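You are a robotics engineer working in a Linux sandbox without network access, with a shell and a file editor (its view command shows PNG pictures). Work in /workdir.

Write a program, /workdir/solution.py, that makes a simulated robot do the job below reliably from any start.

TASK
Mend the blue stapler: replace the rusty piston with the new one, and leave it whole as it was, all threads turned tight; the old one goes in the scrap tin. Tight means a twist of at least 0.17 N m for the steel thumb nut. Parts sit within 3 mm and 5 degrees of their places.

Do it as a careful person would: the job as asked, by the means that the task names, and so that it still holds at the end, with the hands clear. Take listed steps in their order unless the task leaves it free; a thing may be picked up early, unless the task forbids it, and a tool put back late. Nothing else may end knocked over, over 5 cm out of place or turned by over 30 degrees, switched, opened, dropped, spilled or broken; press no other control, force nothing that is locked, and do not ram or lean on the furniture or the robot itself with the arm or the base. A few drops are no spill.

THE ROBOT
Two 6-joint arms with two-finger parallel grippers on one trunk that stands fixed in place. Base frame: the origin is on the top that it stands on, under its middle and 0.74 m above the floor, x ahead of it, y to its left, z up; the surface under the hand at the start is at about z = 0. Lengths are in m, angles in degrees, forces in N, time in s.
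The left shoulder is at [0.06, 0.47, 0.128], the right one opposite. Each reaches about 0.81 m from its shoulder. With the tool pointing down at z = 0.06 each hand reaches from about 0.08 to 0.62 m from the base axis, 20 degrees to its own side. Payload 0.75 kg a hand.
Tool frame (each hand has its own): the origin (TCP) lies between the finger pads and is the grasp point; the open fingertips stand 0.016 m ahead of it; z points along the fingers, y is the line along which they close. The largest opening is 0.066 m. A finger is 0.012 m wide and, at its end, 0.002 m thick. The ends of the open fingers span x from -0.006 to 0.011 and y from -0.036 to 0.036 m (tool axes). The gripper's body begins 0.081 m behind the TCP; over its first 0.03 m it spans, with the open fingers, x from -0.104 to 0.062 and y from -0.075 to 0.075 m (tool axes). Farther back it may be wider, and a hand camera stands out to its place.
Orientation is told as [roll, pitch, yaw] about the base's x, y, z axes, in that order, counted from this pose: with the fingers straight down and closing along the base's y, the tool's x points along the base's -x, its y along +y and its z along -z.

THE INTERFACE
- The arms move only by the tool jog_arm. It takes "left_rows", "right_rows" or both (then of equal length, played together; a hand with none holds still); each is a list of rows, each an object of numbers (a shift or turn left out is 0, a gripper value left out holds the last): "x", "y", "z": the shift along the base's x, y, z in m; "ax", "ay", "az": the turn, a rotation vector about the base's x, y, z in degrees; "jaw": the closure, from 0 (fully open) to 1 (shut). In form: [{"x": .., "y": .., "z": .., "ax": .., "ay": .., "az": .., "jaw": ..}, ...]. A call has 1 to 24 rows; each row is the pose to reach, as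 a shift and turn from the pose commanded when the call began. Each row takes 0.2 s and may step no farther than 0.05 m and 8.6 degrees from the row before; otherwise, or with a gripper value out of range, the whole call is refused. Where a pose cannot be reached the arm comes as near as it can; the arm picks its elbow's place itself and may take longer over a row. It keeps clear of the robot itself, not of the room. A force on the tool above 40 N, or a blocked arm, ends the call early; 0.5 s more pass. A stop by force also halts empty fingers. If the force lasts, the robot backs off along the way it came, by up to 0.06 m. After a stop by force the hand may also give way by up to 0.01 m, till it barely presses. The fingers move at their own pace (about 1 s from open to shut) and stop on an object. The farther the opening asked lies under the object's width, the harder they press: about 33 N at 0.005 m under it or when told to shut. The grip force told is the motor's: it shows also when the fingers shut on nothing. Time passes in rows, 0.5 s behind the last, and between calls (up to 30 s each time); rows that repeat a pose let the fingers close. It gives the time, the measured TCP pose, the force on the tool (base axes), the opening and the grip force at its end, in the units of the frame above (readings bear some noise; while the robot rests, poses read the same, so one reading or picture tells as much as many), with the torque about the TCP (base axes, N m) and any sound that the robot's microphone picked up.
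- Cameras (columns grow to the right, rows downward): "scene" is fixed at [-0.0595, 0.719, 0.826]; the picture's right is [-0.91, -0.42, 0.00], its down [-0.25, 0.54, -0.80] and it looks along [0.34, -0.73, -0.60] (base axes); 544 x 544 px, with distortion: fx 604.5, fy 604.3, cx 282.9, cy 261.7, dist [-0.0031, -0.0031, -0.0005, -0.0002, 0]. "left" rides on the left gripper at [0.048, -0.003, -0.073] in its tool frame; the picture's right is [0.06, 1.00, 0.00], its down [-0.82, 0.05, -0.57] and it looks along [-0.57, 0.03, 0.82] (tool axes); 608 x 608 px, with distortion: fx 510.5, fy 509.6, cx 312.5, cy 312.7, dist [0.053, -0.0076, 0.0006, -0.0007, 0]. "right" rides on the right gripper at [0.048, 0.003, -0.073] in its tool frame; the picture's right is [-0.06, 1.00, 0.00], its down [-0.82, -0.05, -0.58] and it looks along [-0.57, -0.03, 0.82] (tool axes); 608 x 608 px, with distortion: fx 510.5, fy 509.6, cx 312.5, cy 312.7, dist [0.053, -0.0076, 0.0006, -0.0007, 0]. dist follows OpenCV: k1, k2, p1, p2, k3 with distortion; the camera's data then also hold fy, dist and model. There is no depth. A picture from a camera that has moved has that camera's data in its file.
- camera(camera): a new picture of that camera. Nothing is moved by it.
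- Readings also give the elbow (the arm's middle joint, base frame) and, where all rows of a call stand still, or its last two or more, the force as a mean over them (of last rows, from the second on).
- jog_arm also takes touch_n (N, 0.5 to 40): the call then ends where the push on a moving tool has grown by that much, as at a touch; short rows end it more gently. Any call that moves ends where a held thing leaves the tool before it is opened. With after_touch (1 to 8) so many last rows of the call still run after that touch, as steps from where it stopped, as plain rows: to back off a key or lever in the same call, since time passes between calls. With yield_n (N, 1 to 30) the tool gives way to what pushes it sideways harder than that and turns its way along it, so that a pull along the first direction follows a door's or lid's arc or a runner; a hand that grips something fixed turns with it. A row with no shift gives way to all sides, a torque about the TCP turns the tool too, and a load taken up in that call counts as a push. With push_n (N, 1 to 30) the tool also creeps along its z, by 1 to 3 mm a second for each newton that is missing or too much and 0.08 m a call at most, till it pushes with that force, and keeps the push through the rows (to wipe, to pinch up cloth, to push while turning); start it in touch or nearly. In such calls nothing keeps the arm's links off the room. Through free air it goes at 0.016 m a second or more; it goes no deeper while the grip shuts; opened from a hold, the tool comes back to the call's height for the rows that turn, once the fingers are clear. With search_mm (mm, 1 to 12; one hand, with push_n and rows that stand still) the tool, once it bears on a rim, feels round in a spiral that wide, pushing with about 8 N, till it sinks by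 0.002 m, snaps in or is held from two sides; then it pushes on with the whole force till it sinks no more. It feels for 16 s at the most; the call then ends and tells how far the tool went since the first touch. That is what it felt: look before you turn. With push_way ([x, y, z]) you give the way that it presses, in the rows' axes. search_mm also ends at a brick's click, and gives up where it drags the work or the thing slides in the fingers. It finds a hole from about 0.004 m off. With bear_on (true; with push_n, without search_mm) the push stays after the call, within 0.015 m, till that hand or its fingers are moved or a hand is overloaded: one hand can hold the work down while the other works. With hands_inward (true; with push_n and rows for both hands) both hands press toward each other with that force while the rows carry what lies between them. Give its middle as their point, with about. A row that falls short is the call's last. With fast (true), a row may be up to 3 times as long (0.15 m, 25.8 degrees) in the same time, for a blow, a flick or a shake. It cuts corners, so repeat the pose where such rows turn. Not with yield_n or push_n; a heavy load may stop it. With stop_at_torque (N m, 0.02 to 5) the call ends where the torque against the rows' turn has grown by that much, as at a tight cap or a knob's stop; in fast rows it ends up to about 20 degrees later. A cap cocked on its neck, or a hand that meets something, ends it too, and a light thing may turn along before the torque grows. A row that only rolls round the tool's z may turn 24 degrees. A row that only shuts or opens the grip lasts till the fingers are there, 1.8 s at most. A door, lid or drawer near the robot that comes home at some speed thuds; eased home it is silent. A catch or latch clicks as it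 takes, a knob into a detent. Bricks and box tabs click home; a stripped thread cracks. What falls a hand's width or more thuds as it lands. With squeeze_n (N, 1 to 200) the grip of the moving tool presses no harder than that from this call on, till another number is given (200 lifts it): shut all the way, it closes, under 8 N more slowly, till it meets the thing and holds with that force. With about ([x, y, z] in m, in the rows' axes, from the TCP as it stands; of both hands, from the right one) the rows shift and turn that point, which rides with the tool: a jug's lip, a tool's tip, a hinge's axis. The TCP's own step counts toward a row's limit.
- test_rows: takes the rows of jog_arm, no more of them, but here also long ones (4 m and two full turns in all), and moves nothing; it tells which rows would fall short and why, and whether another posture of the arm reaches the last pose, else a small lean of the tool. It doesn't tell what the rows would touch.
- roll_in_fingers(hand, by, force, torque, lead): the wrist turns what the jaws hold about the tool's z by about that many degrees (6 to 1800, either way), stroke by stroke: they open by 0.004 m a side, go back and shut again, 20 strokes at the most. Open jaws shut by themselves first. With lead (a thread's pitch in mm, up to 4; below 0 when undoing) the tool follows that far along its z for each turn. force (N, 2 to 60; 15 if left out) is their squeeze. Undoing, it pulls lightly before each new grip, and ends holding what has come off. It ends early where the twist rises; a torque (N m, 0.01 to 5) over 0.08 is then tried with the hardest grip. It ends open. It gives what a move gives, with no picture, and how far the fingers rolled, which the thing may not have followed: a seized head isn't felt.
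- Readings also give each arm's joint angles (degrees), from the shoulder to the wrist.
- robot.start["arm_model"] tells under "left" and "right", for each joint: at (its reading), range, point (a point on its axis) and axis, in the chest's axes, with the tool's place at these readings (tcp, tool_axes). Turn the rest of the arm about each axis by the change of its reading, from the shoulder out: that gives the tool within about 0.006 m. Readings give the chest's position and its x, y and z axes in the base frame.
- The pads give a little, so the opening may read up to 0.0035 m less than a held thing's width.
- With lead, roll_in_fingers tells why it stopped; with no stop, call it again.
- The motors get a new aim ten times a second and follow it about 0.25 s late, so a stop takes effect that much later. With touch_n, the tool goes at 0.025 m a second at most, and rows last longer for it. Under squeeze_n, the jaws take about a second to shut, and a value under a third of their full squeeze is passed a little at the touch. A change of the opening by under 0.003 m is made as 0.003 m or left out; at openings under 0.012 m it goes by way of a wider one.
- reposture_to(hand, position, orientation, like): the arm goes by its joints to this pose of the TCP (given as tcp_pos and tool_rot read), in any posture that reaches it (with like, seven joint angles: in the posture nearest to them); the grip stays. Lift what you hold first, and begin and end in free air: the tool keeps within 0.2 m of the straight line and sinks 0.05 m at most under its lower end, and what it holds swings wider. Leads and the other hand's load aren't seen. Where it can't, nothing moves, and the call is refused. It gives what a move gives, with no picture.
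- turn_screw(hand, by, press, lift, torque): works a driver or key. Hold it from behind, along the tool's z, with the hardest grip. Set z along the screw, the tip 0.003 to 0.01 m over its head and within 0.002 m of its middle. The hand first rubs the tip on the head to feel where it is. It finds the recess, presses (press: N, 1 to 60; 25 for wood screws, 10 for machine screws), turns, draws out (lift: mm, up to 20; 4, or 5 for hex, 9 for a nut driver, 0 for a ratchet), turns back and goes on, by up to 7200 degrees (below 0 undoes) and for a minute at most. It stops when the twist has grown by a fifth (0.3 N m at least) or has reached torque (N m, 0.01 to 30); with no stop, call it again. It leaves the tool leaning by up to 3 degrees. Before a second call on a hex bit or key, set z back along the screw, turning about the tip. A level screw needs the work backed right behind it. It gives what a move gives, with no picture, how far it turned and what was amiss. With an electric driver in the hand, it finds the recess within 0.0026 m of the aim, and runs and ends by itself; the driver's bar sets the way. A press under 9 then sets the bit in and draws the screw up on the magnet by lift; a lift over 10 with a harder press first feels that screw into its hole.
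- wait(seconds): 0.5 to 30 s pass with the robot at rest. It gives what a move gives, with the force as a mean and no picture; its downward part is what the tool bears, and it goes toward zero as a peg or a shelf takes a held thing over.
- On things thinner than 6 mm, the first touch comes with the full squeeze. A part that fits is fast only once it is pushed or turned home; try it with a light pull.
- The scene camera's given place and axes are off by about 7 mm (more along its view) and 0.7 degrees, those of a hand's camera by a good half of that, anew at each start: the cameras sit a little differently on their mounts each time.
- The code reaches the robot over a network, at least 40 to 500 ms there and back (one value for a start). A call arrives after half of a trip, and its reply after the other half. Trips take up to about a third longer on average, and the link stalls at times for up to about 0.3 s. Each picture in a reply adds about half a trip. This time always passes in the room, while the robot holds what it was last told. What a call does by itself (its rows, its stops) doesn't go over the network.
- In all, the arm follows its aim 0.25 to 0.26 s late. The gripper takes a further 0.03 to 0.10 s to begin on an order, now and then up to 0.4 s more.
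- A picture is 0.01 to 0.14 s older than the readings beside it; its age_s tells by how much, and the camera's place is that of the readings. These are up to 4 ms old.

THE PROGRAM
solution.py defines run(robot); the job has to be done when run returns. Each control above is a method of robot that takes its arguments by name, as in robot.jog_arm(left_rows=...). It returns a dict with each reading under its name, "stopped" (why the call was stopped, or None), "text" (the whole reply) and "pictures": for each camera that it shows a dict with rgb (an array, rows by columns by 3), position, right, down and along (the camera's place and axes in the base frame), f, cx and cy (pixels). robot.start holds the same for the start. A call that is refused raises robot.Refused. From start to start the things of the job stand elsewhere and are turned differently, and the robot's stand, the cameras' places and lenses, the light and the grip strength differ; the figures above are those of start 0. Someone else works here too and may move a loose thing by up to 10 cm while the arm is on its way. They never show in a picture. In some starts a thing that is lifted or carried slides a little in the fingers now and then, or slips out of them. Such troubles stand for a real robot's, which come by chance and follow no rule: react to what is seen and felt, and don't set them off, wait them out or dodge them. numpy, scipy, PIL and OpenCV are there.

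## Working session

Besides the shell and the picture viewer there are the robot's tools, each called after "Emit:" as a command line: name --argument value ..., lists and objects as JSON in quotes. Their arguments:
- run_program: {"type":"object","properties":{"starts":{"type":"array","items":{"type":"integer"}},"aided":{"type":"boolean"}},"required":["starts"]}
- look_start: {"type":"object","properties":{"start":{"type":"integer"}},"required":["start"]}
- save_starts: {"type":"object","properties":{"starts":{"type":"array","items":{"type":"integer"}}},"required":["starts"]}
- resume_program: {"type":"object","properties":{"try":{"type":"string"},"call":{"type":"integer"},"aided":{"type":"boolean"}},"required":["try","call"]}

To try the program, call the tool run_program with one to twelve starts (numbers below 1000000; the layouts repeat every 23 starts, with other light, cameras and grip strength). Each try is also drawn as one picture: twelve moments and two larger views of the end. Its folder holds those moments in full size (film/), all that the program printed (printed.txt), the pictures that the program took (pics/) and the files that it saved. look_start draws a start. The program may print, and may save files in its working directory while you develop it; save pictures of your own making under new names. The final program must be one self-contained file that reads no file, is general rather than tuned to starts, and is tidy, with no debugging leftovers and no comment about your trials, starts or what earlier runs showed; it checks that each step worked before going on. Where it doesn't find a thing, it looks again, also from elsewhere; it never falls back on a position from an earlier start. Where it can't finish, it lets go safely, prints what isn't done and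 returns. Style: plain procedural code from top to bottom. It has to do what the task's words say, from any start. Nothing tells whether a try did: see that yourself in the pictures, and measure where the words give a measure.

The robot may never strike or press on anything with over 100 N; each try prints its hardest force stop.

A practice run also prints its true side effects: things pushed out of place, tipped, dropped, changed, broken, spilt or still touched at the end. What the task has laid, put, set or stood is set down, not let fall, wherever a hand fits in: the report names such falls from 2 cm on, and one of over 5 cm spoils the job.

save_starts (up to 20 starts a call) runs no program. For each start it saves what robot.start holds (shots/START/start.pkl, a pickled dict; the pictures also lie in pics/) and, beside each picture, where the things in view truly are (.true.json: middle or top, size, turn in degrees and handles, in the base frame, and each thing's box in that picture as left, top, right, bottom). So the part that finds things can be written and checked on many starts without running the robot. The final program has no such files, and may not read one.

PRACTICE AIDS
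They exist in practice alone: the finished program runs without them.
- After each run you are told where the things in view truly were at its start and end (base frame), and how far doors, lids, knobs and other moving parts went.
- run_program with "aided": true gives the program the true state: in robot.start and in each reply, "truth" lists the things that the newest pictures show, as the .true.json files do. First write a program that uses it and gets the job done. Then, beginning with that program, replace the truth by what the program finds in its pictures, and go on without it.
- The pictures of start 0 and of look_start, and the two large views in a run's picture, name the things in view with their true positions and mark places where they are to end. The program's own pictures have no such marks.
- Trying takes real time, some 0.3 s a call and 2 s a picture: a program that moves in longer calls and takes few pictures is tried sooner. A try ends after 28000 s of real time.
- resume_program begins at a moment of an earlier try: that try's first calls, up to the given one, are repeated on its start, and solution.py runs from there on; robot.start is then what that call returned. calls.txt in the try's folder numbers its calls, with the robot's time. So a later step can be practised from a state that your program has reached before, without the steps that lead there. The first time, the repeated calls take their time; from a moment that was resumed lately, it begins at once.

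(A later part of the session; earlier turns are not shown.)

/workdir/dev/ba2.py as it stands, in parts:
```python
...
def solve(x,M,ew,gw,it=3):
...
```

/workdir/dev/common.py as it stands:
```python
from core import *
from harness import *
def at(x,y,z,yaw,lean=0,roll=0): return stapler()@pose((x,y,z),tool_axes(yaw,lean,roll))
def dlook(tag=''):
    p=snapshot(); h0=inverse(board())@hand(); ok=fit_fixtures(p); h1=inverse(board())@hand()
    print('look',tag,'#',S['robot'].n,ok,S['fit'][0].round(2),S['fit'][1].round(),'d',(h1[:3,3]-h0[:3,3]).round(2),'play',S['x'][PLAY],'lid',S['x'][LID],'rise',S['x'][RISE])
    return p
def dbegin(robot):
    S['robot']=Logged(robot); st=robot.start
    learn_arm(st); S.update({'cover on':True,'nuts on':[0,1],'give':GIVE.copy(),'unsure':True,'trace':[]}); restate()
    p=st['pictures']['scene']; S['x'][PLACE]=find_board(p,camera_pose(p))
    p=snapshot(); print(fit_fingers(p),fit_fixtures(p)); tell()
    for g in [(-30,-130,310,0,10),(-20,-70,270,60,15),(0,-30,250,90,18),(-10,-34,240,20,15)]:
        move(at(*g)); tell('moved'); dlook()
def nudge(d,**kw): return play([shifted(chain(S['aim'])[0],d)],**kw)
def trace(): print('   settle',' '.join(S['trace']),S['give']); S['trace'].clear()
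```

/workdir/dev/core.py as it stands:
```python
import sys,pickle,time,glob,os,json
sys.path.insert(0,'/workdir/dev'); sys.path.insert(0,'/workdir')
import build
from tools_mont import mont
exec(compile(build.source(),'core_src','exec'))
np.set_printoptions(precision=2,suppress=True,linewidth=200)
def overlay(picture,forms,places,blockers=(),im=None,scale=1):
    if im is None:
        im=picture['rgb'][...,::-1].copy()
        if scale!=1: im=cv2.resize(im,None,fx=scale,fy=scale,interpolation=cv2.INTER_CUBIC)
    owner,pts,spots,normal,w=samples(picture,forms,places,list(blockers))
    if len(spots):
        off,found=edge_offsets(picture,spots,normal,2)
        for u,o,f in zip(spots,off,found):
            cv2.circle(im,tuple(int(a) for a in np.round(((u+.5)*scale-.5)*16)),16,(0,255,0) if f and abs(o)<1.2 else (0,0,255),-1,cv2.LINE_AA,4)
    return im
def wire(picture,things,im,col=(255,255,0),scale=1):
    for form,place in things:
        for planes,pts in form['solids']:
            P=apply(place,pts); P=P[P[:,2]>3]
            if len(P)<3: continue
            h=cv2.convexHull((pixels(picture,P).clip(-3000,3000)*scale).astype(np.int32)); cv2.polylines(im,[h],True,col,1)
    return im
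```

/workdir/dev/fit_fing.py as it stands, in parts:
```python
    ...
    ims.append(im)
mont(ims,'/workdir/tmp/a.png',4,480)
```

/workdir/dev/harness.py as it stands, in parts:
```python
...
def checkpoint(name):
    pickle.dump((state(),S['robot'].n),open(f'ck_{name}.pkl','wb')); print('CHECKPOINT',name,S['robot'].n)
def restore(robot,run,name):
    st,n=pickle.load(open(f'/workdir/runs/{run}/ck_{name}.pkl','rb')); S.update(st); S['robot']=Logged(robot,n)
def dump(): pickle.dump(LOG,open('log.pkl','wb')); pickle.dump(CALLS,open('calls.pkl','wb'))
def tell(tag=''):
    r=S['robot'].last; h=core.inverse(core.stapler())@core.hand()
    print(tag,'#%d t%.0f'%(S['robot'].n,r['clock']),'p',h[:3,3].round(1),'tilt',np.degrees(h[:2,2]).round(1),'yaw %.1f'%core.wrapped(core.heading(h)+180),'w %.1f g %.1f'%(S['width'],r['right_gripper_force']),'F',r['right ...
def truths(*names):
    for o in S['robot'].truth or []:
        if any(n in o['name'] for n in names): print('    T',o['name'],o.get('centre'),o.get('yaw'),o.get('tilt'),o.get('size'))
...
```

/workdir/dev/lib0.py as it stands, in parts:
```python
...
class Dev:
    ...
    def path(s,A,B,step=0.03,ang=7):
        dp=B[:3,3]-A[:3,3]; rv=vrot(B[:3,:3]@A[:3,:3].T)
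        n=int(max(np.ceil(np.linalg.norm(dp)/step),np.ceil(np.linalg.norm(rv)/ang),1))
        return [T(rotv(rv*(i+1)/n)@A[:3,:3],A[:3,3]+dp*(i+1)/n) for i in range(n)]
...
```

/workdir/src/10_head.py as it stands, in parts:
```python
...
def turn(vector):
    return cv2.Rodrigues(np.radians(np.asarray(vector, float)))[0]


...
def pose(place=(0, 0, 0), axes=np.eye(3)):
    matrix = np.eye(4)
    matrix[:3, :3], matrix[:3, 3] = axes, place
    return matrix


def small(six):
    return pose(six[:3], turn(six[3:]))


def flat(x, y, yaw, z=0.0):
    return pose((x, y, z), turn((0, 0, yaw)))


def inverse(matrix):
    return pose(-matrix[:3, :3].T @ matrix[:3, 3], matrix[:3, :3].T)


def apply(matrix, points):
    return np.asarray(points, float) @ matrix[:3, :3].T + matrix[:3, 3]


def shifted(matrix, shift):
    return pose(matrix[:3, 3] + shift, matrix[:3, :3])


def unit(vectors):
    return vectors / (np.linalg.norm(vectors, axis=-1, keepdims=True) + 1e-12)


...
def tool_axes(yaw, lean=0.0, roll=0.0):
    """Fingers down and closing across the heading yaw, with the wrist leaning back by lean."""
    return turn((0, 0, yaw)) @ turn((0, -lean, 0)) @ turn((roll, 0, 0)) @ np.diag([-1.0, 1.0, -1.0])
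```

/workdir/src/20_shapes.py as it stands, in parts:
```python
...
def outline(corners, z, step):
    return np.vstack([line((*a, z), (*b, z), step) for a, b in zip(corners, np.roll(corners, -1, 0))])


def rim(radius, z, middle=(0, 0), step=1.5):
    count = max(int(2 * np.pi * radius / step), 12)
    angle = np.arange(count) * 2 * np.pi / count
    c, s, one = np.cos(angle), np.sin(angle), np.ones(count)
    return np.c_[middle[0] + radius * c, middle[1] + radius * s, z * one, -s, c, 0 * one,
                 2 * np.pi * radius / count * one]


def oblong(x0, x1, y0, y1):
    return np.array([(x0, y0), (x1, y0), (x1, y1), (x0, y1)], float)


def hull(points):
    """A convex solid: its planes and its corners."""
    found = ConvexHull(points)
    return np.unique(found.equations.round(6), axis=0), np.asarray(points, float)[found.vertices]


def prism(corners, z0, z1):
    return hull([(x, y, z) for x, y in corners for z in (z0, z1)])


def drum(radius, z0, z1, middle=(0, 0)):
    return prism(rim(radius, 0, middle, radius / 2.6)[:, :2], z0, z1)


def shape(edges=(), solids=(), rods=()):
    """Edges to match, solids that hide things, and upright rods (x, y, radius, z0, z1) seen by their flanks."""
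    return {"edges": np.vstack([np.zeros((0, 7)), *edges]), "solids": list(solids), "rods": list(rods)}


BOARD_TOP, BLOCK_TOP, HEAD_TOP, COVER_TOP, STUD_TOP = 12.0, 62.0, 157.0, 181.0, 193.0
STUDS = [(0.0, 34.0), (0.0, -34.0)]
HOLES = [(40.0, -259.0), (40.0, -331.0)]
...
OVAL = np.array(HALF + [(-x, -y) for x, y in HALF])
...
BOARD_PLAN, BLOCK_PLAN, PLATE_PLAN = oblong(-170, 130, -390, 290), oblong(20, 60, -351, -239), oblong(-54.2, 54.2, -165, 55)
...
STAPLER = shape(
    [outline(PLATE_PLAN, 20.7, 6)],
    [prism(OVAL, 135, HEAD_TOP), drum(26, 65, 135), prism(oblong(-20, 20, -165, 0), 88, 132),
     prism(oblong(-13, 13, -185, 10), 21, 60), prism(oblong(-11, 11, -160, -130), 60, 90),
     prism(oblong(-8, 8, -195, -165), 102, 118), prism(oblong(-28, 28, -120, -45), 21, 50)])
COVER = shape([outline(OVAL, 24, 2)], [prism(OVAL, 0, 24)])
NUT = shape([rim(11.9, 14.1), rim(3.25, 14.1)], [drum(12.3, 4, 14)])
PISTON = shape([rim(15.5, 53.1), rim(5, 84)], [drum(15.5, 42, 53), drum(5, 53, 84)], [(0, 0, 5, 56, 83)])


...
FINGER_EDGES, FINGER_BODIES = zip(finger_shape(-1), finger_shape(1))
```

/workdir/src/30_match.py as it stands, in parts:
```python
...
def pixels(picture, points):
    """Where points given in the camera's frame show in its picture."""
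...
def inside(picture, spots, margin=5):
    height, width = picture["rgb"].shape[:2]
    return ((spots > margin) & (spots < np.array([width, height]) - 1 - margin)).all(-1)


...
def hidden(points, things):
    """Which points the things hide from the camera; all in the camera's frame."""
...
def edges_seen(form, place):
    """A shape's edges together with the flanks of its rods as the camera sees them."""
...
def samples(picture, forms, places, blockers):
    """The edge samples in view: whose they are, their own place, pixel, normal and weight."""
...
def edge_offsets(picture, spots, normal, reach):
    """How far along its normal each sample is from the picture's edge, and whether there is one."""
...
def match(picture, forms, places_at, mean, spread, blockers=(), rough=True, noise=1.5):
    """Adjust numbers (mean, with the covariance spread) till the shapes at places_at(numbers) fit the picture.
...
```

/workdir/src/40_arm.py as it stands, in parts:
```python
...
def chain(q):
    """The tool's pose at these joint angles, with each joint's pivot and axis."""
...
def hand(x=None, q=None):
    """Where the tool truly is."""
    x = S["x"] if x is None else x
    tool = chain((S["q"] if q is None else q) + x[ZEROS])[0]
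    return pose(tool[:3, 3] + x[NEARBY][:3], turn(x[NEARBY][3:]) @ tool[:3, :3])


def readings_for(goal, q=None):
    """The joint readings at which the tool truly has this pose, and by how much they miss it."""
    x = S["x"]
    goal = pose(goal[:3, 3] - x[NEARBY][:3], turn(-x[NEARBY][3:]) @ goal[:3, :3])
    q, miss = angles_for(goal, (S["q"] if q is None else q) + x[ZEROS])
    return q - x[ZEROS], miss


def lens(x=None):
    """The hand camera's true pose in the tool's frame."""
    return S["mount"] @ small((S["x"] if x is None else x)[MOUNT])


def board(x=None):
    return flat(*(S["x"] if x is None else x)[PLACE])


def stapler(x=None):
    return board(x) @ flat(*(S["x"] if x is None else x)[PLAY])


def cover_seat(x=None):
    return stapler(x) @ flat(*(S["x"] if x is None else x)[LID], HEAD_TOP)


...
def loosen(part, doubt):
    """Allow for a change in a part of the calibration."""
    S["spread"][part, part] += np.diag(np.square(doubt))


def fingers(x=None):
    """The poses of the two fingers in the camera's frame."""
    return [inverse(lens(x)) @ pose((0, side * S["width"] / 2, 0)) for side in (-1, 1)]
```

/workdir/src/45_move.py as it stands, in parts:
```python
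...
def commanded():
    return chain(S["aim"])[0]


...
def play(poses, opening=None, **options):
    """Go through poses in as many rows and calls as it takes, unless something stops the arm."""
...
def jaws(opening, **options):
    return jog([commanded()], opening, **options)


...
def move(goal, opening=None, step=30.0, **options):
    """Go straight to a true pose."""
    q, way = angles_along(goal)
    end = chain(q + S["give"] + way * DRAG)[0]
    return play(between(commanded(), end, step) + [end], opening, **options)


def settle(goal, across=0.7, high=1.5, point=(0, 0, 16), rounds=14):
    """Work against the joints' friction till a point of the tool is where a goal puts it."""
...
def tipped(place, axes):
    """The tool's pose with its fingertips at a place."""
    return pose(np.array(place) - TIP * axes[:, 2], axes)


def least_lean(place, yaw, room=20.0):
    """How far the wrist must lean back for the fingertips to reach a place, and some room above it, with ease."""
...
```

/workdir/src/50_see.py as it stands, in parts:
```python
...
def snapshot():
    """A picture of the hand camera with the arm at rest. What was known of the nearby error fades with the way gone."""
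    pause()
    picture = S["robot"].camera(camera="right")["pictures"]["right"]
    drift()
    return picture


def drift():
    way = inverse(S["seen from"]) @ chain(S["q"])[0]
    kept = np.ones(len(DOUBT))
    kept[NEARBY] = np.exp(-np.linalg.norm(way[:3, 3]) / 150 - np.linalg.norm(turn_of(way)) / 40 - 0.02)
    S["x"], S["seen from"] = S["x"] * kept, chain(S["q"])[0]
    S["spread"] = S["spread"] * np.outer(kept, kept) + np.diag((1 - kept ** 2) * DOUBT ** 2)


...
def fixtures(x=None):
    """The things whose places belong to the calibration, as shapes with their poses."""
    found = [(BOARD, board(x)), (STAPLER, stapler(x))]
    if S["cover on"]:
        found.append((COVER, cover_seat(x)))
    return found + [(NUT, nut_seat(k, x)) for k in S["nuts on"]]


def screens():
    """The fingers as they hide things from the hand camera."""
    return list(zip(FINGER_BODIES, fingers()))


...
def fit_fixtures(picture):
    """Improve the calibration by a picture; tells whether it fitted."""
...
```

View /workdir/tmp/m.png

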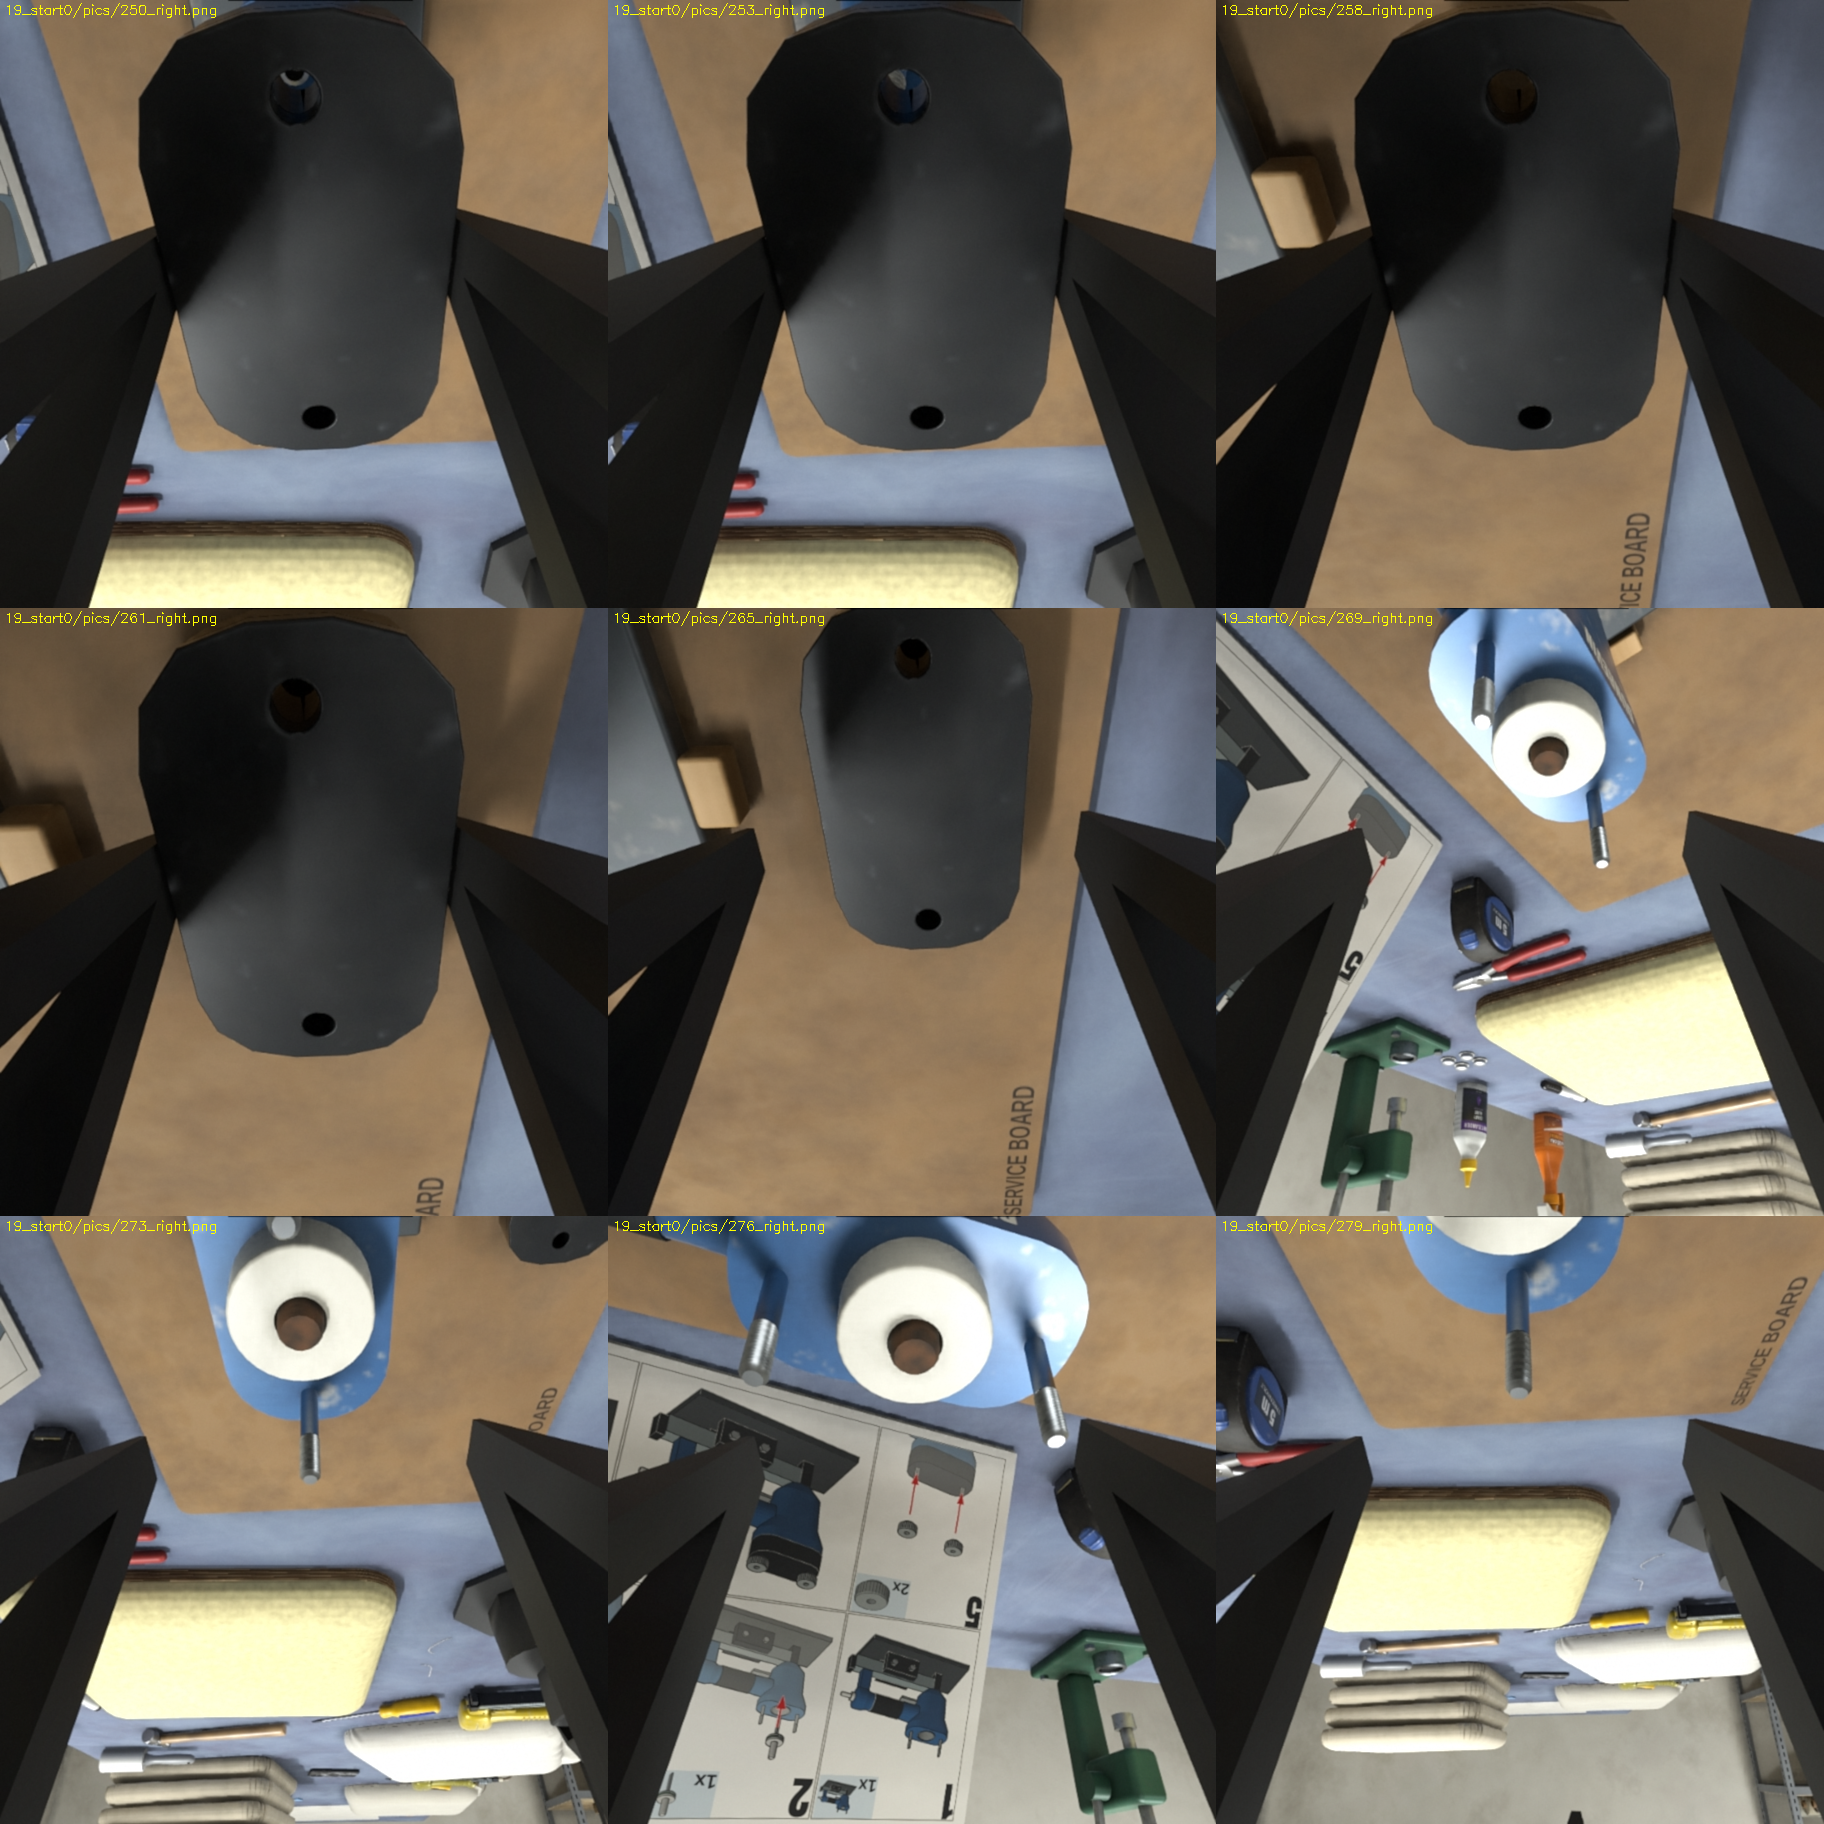

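```bash
cd /workdir; cat > dev/ov.py <<'E'
import sys; sys.path.insert(0,'/workdir/dev')
from common import *
def load(run): return pickle.load(open(f'/workdir/runs/{run}/log.pkl','rb'))
def use(e,fit=True):
    S.update(copy.deepcopy(e['S'])); p=dict(e['pic']); drift()
    if fit: fit_fixtures(p)
    return p
def draw(p,place,edges,im,scale,col=(0,0,255)):
    u=pixels(p,apply(place,edges[:,:3]))
    for a in u: cv2.circle(im,tuple(int(b) for b in np.round(((a+.5)*scale-.5)*16)),12,col,-1,cv2.LINE_AA,4)
def big(p,scale=2,gamma=1.0): 
    im=cv2.resize(p['rgb'][...,::-1].copy(),None,fx=scale,fy=scale,interpolation=cv2.INTER_CUBIC)
    return np.uint8(255*(im/255.)**gamma)
def tpose(e,name,i=0):
    o=[o for o in e['truth'] if name in o['name'] and 'centre' in o][i]; return o
E
python3 - <<'E'
import sys; sys.path.insert(0,'/workdir/dev')
from ov import *
L=load('019_start0'); ims=[]
for e in L:
    if e['n'] in (232,235,238):
        p=use(e); im=big(p,3); V=eye()@stapler()
        f=shape([outline(OVAL,157,2),rim(19,169.5),rim(19,157),rim(6.5,169.5),rim(5,174)]+[rim(2.3,193,s,.7) for s in STUDS],rods=[(*s,3,157,191) for s in STUDS])
        draw(p,V,edges_seen(f,V),im,3); ims.append(im[:900,200:1600])
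        print([o for o in e['truth'] if 'valve' in o['name'] or 'rusty' in o['name']])
cv2.imwrite('tmp/a.png',np.vstack(ims))
E
```

```text
[{'name': 'head valve', 'centre': [0.319, -0.03, 0.16], 'size': [0.038, 0.038, 0.019], 'yaw': -90.0, 'tilt': 0, 'foot_top_z': [0.15, 0.169]}, {'name': 'rusty piston', 'centre': [0.319, -0.03, 0.132], 'size': [0.031, 0.031, 0.084], 'yaw': -90.0, 'tilt': 0, 'foot_top_z': [0.09, 0.174]}]
[{'name': 'head valve', 'centre': [0.319, -0.03, 0.16], 'size': [0.038, 0.038, 0.019], 'yaw': -90.0, 'tilt': 0, 'foot_top_z': [0.15, 0.169]}, {'name': 'rusty piston', 'centre': [0.319, -0.03, 0.132], 'size': [0.031, 0.031, 0.084], 'yaw': -90.0, 'tilt': 0, 'foot_top_z': [0.09, 0.174]}]
[{'name': 'head valve', 'centre': [0.319, -0.03, 0.16], 'size': [0.038, 0.038, 0.019], 'yaw': -90.0, 'tilt': 0, 'foot_top_z': [0.15, 0.169]}, {'name': 'rusty piston', 'centre': [0.319, -0.03, 0.132], 'size': [0.031, 0.031, 0.084], 'yaw': -90.0, 'tilt': 0, 'foot_top_z': [0.09, 0.174]}]
```

View /workdir/tmp/a.png

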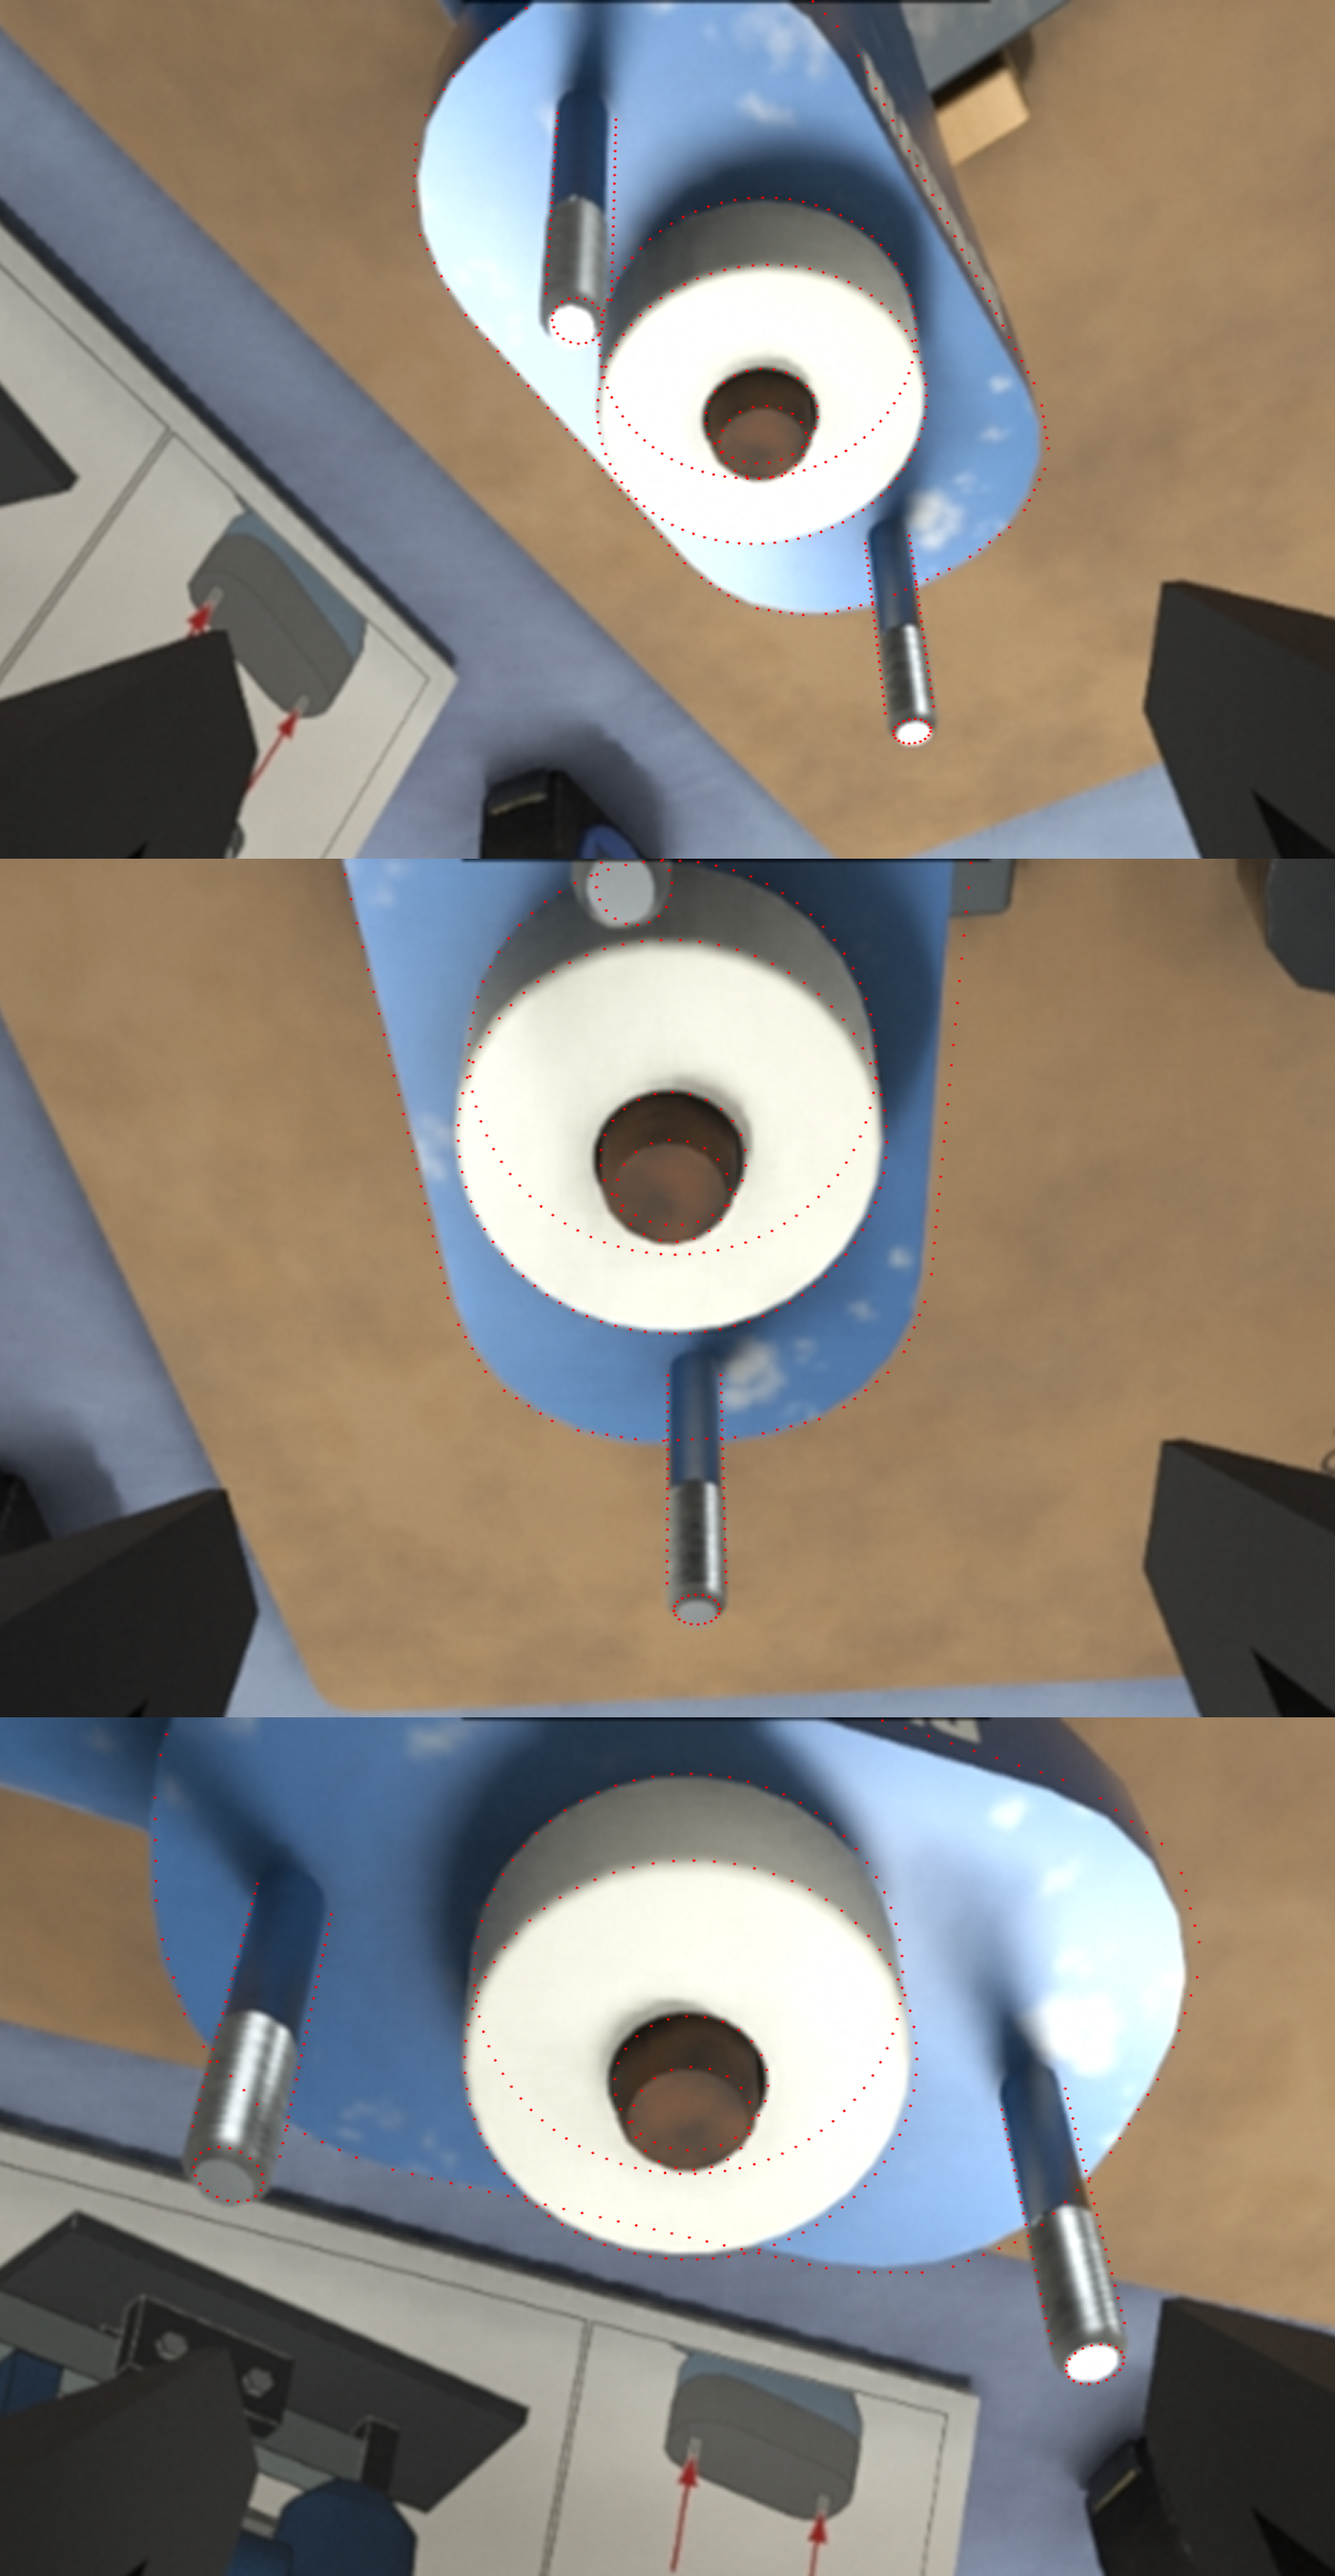

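```bash
cd /workdir; cat > dev/fit_head.py <<'E'
import sys; sys.path.insert(0,'/workdir/dev')
from ov import *
L=[e for e in load('019_start0') if e['n'] in (232,235,238,241)]
studs=shape([rim(2.1,193,s,.7) for s in STUDS],[drum(3,157,193,s) for s in STUDS],[(*s,2.95,160,191) for s in STUDS])
valve=shape([rim(18.9,169.3),rim(18.9,157.1)],[drum(18.9,157,169.3)])
pts=[]
for e in L:
    p=use(e,False)
    forms=[BOARD,STAPLER,studs,valve]
    x,sp,share,am=match(p,forms,lambda x:[eye(x)@board(x)]+3*[eye(x)@stapler(x)],S['x'],S['spread'],screens())
    print(share,am,x[PLAY],x[NEARBY]); V=eye(x)@stapler(x)
    ring=shape([outline(OVAL*[25.3/26,44.7/45],157,1.5)])
    owner,P,spots,normal,w=samples(p,[ring],[V],[(studs,V),(valve,V)]+screens())
    off,found=edge_offsets(p,spots,normal,8)
    u=spots+off[:,None]*normal
    # back-project by Newton on the plane
    Q=P.copy()
    for _ in range(5):
        a=pixels(p,apply(V,Q)); J=np.stack([pixels(p,apply(V,Q+d))-a for d in np.eye(3)[:2]*.01],-1)/.01
        Q[:,:2]+=np.linalg.solve(J,(u-a)[...,None])[...,0]
    pts.append(Q[found])
im=np.full((1000,1000,3),255,np.uint8)
for Q,c in zip(pts,[(255,0,0),(0,160,0),(0,0,255),(0,0,0)]):
    for x,y,_ in Q: cv2.circle(im,(int(abs(x)*20)+20,int(abs(y)*20)+20),3,c,-1)
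a=np.linspace(0,np.pi/2,50)
cv2.polylines(im,[np.int32(np.vstack([[25,0],np.c_[25*np.cos(a),20+25*np.sin(a)]])*20+20)],False,(200,0,200),1)
cv2.polylines(im,[np.int32(np.vstack([[26,0],QUARTER,[0,45]])*20+20)],False,(0,200,200),1)
cv2.imwrite('tmp/a.png',im[:,:640])
E
python3 dev/fit_head.py
```

```text
[1.   0.75 0.52 0.94] [56.6   4.   41.14 62.24] [-1.86 -0.59 -0.27] [-0.57  0.11 -0.21 -0.02 -0.03 -0.01]
[0.98 1.   0.33 0.98] [60.87  2.   29.03 77.84] [-1.86 -0.59 -0.3 ] [-0.64 -0.21  0.4  -0.07  0.02  0.04]
[0.82 0.   0.7  0.98] [11.    0.   56.96 87.73] [-1.86 -0.6  -0.29] [-0.49  0.13  0.61 -0.   -0.08 -0.  ]
[1.   0.   0.77 1.  ] [59.    0.   31.08 21.2 ] [-1.87 -0.61 -0.28] [-0.57  0.26 -0.05 -0.1   0.11  0.04]
```

View /workdir/tmp/a.png

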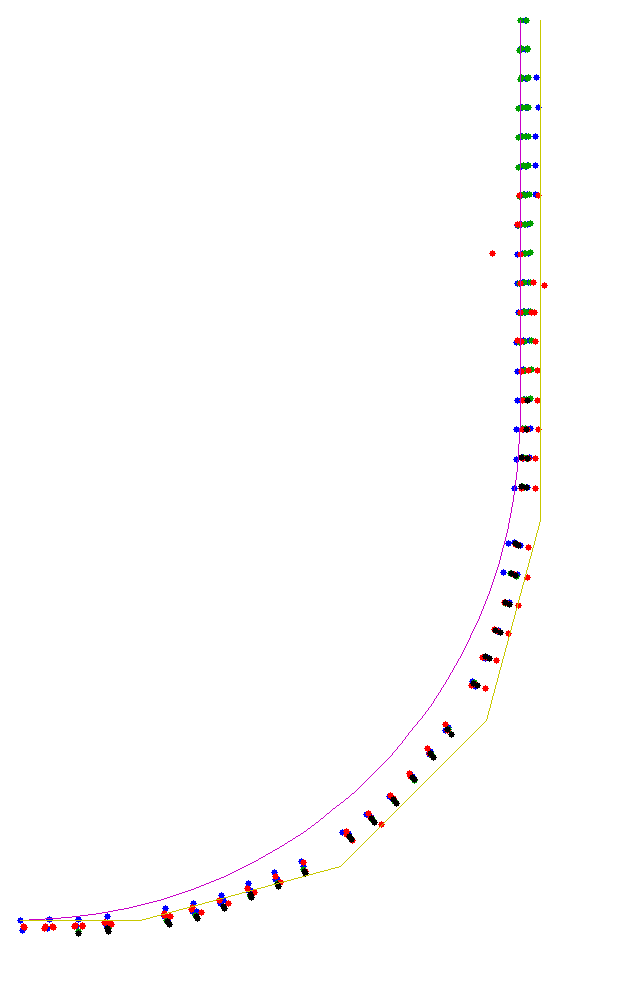

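```bash
cd /workdir; cat > dev/shapefit.py <<'E'
import sys; sys.path.insert(0,'/workdir/dev')
from ov import *
from scipy.optimize import least_squares
def shapefit(views,build,p0,names,reach=(5,3,2.5),cam=(0.6,0.15),extra=None):
    """views: (picture, view pose of the frame, blockers). build(params)-> shape with constant sample counts."""
    p=np.array(p0,float); n=len(p); d=np.zeros((len(views),6))
    for r in reach:
        data=[]
        for (pic,V,bl),dd in zip(views,d):
            W=V@small(dd); f=build(p); E=edges_seen(f,W); P=apply(W,E[:,:3]); spots=pixels(pic,P)
            al=(pixels(pic,P+0.1*E[:,3:6]@W[:3,:3].T)-spots)
            keep=(P[:,2]>20)&inside(pic,spots); keep&=~hidden(P,[(f,W)]+bl)
            normal=unit(al)[:,::-1]*(-1,1); off,found=edge_offsets(pic,spots,normal,r)
            keep&=found; data.append((keep,spots+off[:,None]*normal,normal))
        def res(v):
            f=build(v[:n]); out=[]
            for (pic,V,bl),dd,(keep,u,normal) in zip(views,v[n:].reshape(-1,6),data):
                W=V@small(dd); E=edges_seen(f,W)
                out.append(((pixels(pic,apply(W,E[:,:3]))-u)*normal).sum(1)[keep])
                out.append(dd/np.repeat(cam,3)*1.5)
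            out.append((v[:n]-p0)/3)
            return np.concatenate(out)
        s=least_squares(res,np.r_[p,d.ravel()],loss='soft_l1',f_scale=.5,diff_step=None,x_scale=1.0)
        p,d=s.x[:n],s.x[n:].reshape(-1,6)
    sd=np.sqrt(np.diag(np.linalg.inv(s.jac.T@s.jac)))[:n]
    print(' '.join(f'{a}={b:.2f}±{c:.2f}' for a,b,c in zip(names.split(),p,sd)),'rms',np.sqrt(np.median(s.fun**2)).round(2)); print(d)
    return p,[V@small(dd) for (_,V,_),dd in zip(views,d)]
def circ(r,z,c=(0,0),n=40):
    e=rim(1,z,(0,0),2*np.pi/n*0.9999); e[:,:2]=e[:,:2]*r+c; e[:,6]*=r; return e
def rounded(a,b,r,z,n=7):
    out=[]
    for sx,sy in ((1,1),(-1,1),(-1,-1),(1,-1)):
        t=np.linspace(0,np.pi/2,n); out.append(np.c_[sx*(a-r+r*np.cos(t)),sy*(b-r+r*np.sin(t)),z+0*t,-sx*np.sin(t),sy*np.cos(t),0*t,4+0*t])
    for sx in (1,-1):
        t=np.linspace(-1,1,12)*(b-r-2); out.append(np.c_[sx*a+0*t,t,z+0*t,0*t,1+0*t,0*t,4+0*t])
    return np.vstack(out)
E
python3 - <<'E'
import sys; sys.path.insert(0,'/workdir/dev')
from shapefit import *
L=[e for e in load('019_start0') if e['n'] in (232,235,238,241)]
views=[]
for e in L:
    p=use(e); views.append((p,eye()@stapler(),screens()))
def build(v):
    a,b,r,sy,r1,r2,rt,zt,rv,zv,vx,vy,rh=v; st=[(0,sy),(0,-sy)]
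    return shape([rounded(a,b,r,157),circ(rv,zv,(vx,vy)),circ(rv,157.1,(vx,vy)),circ(rh,zv,(vx,vy),16)]+[circ(rt,zt,s,14) for s in st],[drum(rv,157,zv),drum(5,160,174)]+[drum(2.7,157,zt-.5,s) for s in st],[(*s,r1,160,175) for s in st]+[(*s,r2,180,190) for s in st])
p,W=shapefit(views,build,[25.2,45.3,22.8,34,2.9,3,2.1,193,18.9,169.3,0,0,6.5],'a b r sy r1 r2 rt zt rv zv vx vy rh')
E
```

```text
a=25.15±0.06 b=45.23±0.14 r=22.25±0.27 sy=34.12±0.09 r1=2.73±0.03 r2=2.91±0.04 rt=2.00±0.04 zt=193.18±0.12 rv=18.83±0.06 zv=169.07±0.13 vx=-0.15±0.05 vy=-0.06±0.07 rh=6.72±0.06 rms 0.22
[[ 0.5   0.14  0.09 -0.03 -0.03  0.58]
 [ 0.33 -0.01  0.11 -0.07  0.05  0.59]
 [ 0.15 -0.39 -0.37 -0.06  0.13  0.52]
 [ 0.4  -0.14  0.18  0.05 -0.05  0.33]]
```

```bash
cd /workdir; python3 - <<'E'
p='/workdir/src/20_shapes.py'; s=open(p).read()
s=s.replace('''def hull(points):''','''def rounded(half_x, half_y, radius):
    angle = np.radians(np.linspace(0, 90, 7))
    quarter = np.c_[half_x + radius * (np.cos(angle) - 1), half_y + radius * (np.sin(angle) - 1)]
    return np.vstack([quarter, quarter[::-1] * (-1, 1), -quarter, quarter[::-1] * (1, -1)])


def hull(points):''')
s=s.replace('''    [outline(PLATE_PLAN, 20.7, 6)],
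''','''    [outline(PLATE_PLAN, 20.7, 6), outline(rounded(25.15, 45.2, 22.3), HEAD_TOP, 2)]
    + [rim(2, STUD_TOP, stud) for stud in STUDS],
''')
s=s.replace('''prism(oblong(-28, 28, -120, -45), 21, 50)])
COVER = shape([outline(OVAL, 24, 2)], [prism(OVAL, 0, 24)])''','''prism(oblong(-28, 28, -120, -45), 21, 50)]
    + [drum(2.7, HEAD_TOP, STUD_TOP, stud) for stud in STUDS],
    [(*stud, *part) for stud in STUDS for part in ((2.73, 160, 175), (2.9, 180, 190))])
COVER = shape([outline(OVAL, 24, 2)], [prism(OVAL * 1.03, -1, 24)])
VALVE = shape([rim(18.85, 19.05), rim(18.85, 7.1)], [drum(18.85, 7, 19)])''')
s=s.replace("STUDS = [(0.0, 34.0), (0.0, -34.0)]","STUDS = [(0.0, 34.1), (0.0, -34.1)]")
open(p,'w').write(s)
p='/workdir/src/50_see.py'; s=open(p).read()
s=s.replace('''        found.append((COVER, cover_seat(x)))
''','''        found.append((COVER, cover_seat(x)))
    if S.get("valve on"):
        found.append((VALVE, stapler(x) @ flat(0, 0, 0, 150)))
''')
s=s.replace('''    return list(zip(FINGER_BODIES, fingers()))''','''    return list(zip(FINGER_BODIES, fingers())) + [(form, inverse(lens()) @ place) for form, place in S.get("held", [])]''')
open(p,'w').write(s)
E
cat > solution.py <<'E'
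import sys; sys.path.insert(0,'/workdir/dev')
from common import *
def shut(force):
    a=S['q']+S['give']; a[1]+=0.6
    return play([commanded(),chain(a)[0]],0,squeeze_n=force)
def grasp(where,yaw,room,opening,force,form,foot,name,above=35):
    lean=least_lean(where(),yaw,room); print('lean',lean)
    g=lambda: tipped(where(),tool_axes(yaw,lean))@pose((-1.5,0,0))
    move(shifted(g(),(0,0,above)),opening); dlook(); truths(name); move(g(),step=8); settle(g(),0.8,1.2); trace(); dlook(); tell('at')
    shut(force); tell('shut'); S['held']=[(form,inverse(hand())@pose(where()-foot*UP))]
def views(name,gs):
    for g in gs: move(at(*g)); dlook(); truths(name)
def run(robot):
    try:
        restore(robot,'019_start0','seen'); S['valve on']=True; S['held']=[]; S['give']=GIVE.copy(); loosen(PLAY,[.5,.5,.5])
        grasp(lambda: apply(stapler(),(0,0,159.5)),90,30,50,20,VALVE,9.5,'valve'); S['valve on']=False
        move(shifted(hand(),(0,0,32)),step=5); tell('up'); dlook(); truths('valve','rusty')
        g=board()@flat(-120,-175,0,12)@inverse(S['held'][0][1])
        move(shifted(hand(),(-70,0,0))); S['robot'].camera(camera='scene')
        over=g.copy(); over[2,3]=hand()[2,3]; move(over); move(shifted(g,(0,0,15))); dlook(); truths('valve')
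        move(shifted(g,(0,0,-5)),step=8); tell('down'); print('   left',hand()[2,3]-g[2,3]); jaws(52); S['held']=[]
        move(shifted(hand(),(0,0,40)),step=15); dlook(); truths('valve')
        move(board()@pose((-120,-150,60),tool_axes(90,25))); dlook()
        over=hand(); over[2,3]=240; move(over); checkpoint('valveoff')
        views('rusty',[(0,10,240,90,5),(0,0,225,30,10)])
        grasp(lambda: apply(stapler(),(0,0,160)),90,80,24,200,PISTON,70,'rusty',45)
        move(shifted(hand(),(0,0,35)),step=5); tell('up'); dlook(); truths('rusty')
        move(shifted(hand(),(0,0,42)),step=6); tell('up'); dlook(); truths('rusty'); S['robot'].camera(camera='scene'); checkpoint('oldout')
        move(shifted(hand(),(-80,0,0))); dlook(); truths('rusty')
        tin=board()@flat(-95,-285,0,16)
        move(tin@pose((0,10,150),tool_axes(90,-30))); dlook(); truths('rusty'); tell('overtin')
        blade=apply(S['held'][0][1],(0,0,0)); foot=apply(tin,(0,-38,0))
        g=hand(); g[:3,3]+=foot-apply(g,blade)
        move(shifted(g,(0,0,-3)),step=12); tell('touch'); dlook(); truths('rusty')
        jaws(0,squeeze_n=5); tell('soft')
        pivot=apply(g,(1.5,0,9.5)); arm=pivot-foot; a0=np.degrees(np.arctan2(np.hypot(*arm[:2]),arm[2])); print('a0',a0)
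        for a in (45,55,65,72):
            h=pose(g[:3,3]+(turn(board()[:3,0]*(a0-a))@arm)*0.96-arm,g[:3,:3]); move(h,step=6); tell('arc'); snapshot(); truths('rusty')
        jaws(26); S['held']=[]; snapshot(); truths('rusty'); move(shifted(hand(),(0,10,70))); dlook(); truths('rusty'); checkpoint('scrapped')
        over=hand(); over[2,3]=230; move(over)
        views('rusty',[(0,10,240,90,5),(0,40,235,90,-5+12),(0,0,225,30,10),(0,0,215,90,0)])
        move(at(0,-150,240,30,0)); 
        views('new',[(20,-259,170,0,10),(20,-259,130,60,10)])
        grasp(lambda: apply(board(),(40,-259,90)),90,80,24,200,PISTON,70,'new',30)
        move(shifted(hand(),(0,0,55)),step=6); tell('up'); dlook(); truths('new'); checkpoint('newheld')
        over=hand(); over[2,3]=260; move(over); move(at(-50,-30,258,90,4)); move(at(0,0,256,90,4)); dlook(); truths('new'); S['robot'].camera(camera='scene'); checkpoint('newover')
    finally:
        dump()
E
python3 - <<'E'
import sys; sys.path.insert(0,'/workdir/dev')
from common import *
st,n=pickle.load(open('/workdir/runs/019_start0/ck_seen.pkl','rb')); S.update(st)
print(least_lean(apply(stapler(),(0,0,160)),90,80))
for g in [(0,10,240,90,5),(0,0,225,30,10),(0,40,235,90,7),(0,0,215,90,0),(0,-150,240,30,0),(20,-259,170,0,10),(20,-259,130,60,10),(0,0,256,90,4),(0,0,256,90,7),(-95,-275,166,90,-30),(-95,-250,55,90,-30),(-95,-250,230,90,-30),(-120,-150,60,90,25),(-120,-150,240,90,25)]: print(g,readings_for(at(*g),READY))
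E
```

```text
3.0
(0, 10, 240, 90, 5) (array([ 58.79,  35.03,  35.72,   3.15, 105.41, -32.41]), np.float64(2.3375042975699387e-05))
(0, 0, 225, 30, 10) (array([61.24, 25.86, 54.76, -4.67, 91.3 , 28.77]), np.float64(2.19009496919991e-05))
(0, 40, 235, 90, 7) (array([ 60.09,  50.46,   7.44,   4.33, 116.33, -30.05]), np.float64(1.0438067764595629))
(0, 0, 215, 90, 0) (array([ 59.22,  34.62,  41.27,   0.5 , 104.57, -32.77]), np.float64(0.0008240067625281835))
(0, -150, 240, 30, 0) (array([47.91,  5.67, 80.9 ,  0.56, 93.9 , 15.93]), np.float64(9.450761028982007e-05))
(20, -259, 170, 0, 10) (array([ 36.2 ,  -9.14, 112.3 ,  -5.76,  69.34,  36.07]), np.float64(3.102603188485848e-06))
(20, -259, 130, 60, 10) (array([ 29.69,  -7.29, 118.32,   6.27,  60.85, -34.71]), np.float64(0.00012237950854461762))
(0, 0, 256, 90, 4) (array([ 58.41,  35.39,  31.73,   2.7 , 109.91, -32.79]), np.float64(0.0001001016001502364))
(0, 0, 256, 90, 7) (array([ 57.78,  31.37,  39.06,   4.3 , 104.06, -33.12]), np.float64(0.0019418298724269848))
(-95, -275, 166, 90, -30) (array([ 57.87,  -6.39, 114.85, -14.91,  97.87, -32.61]), np.float64(0.0006944026336759741))
(-95, -250, 55, 90, -30) (array([ 60.14,   7.71, 121.59, -14.08,  78.24, -25.29]), np.float64(4.720990444546842e-05))
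(-95, -250, 230, 90, -30) (array([ 60.14,  -4.9 , 100.69, -14.75, 110.67, -33.86]), np.float64(2.469706881373931e-05))
(-120, -150, 60, 90, 25) (array([ 55.61,  -8.04, 138.17,  27.15,  32.  , -56.86]), np.float64(0.0013752975923933572))
(-120, -150, 240, 90, 25) (array([ 55.6 , -21.11, 113.  ,  15.31,  68.13, -39.48]), np.float64(7.995633716529089e-06))
```

```bash
cd /workdir; sed -i 's/(0,40,235,90,-5+12)/(0,20,225,90,7)/' solution.py
```

```text
(no output)
```

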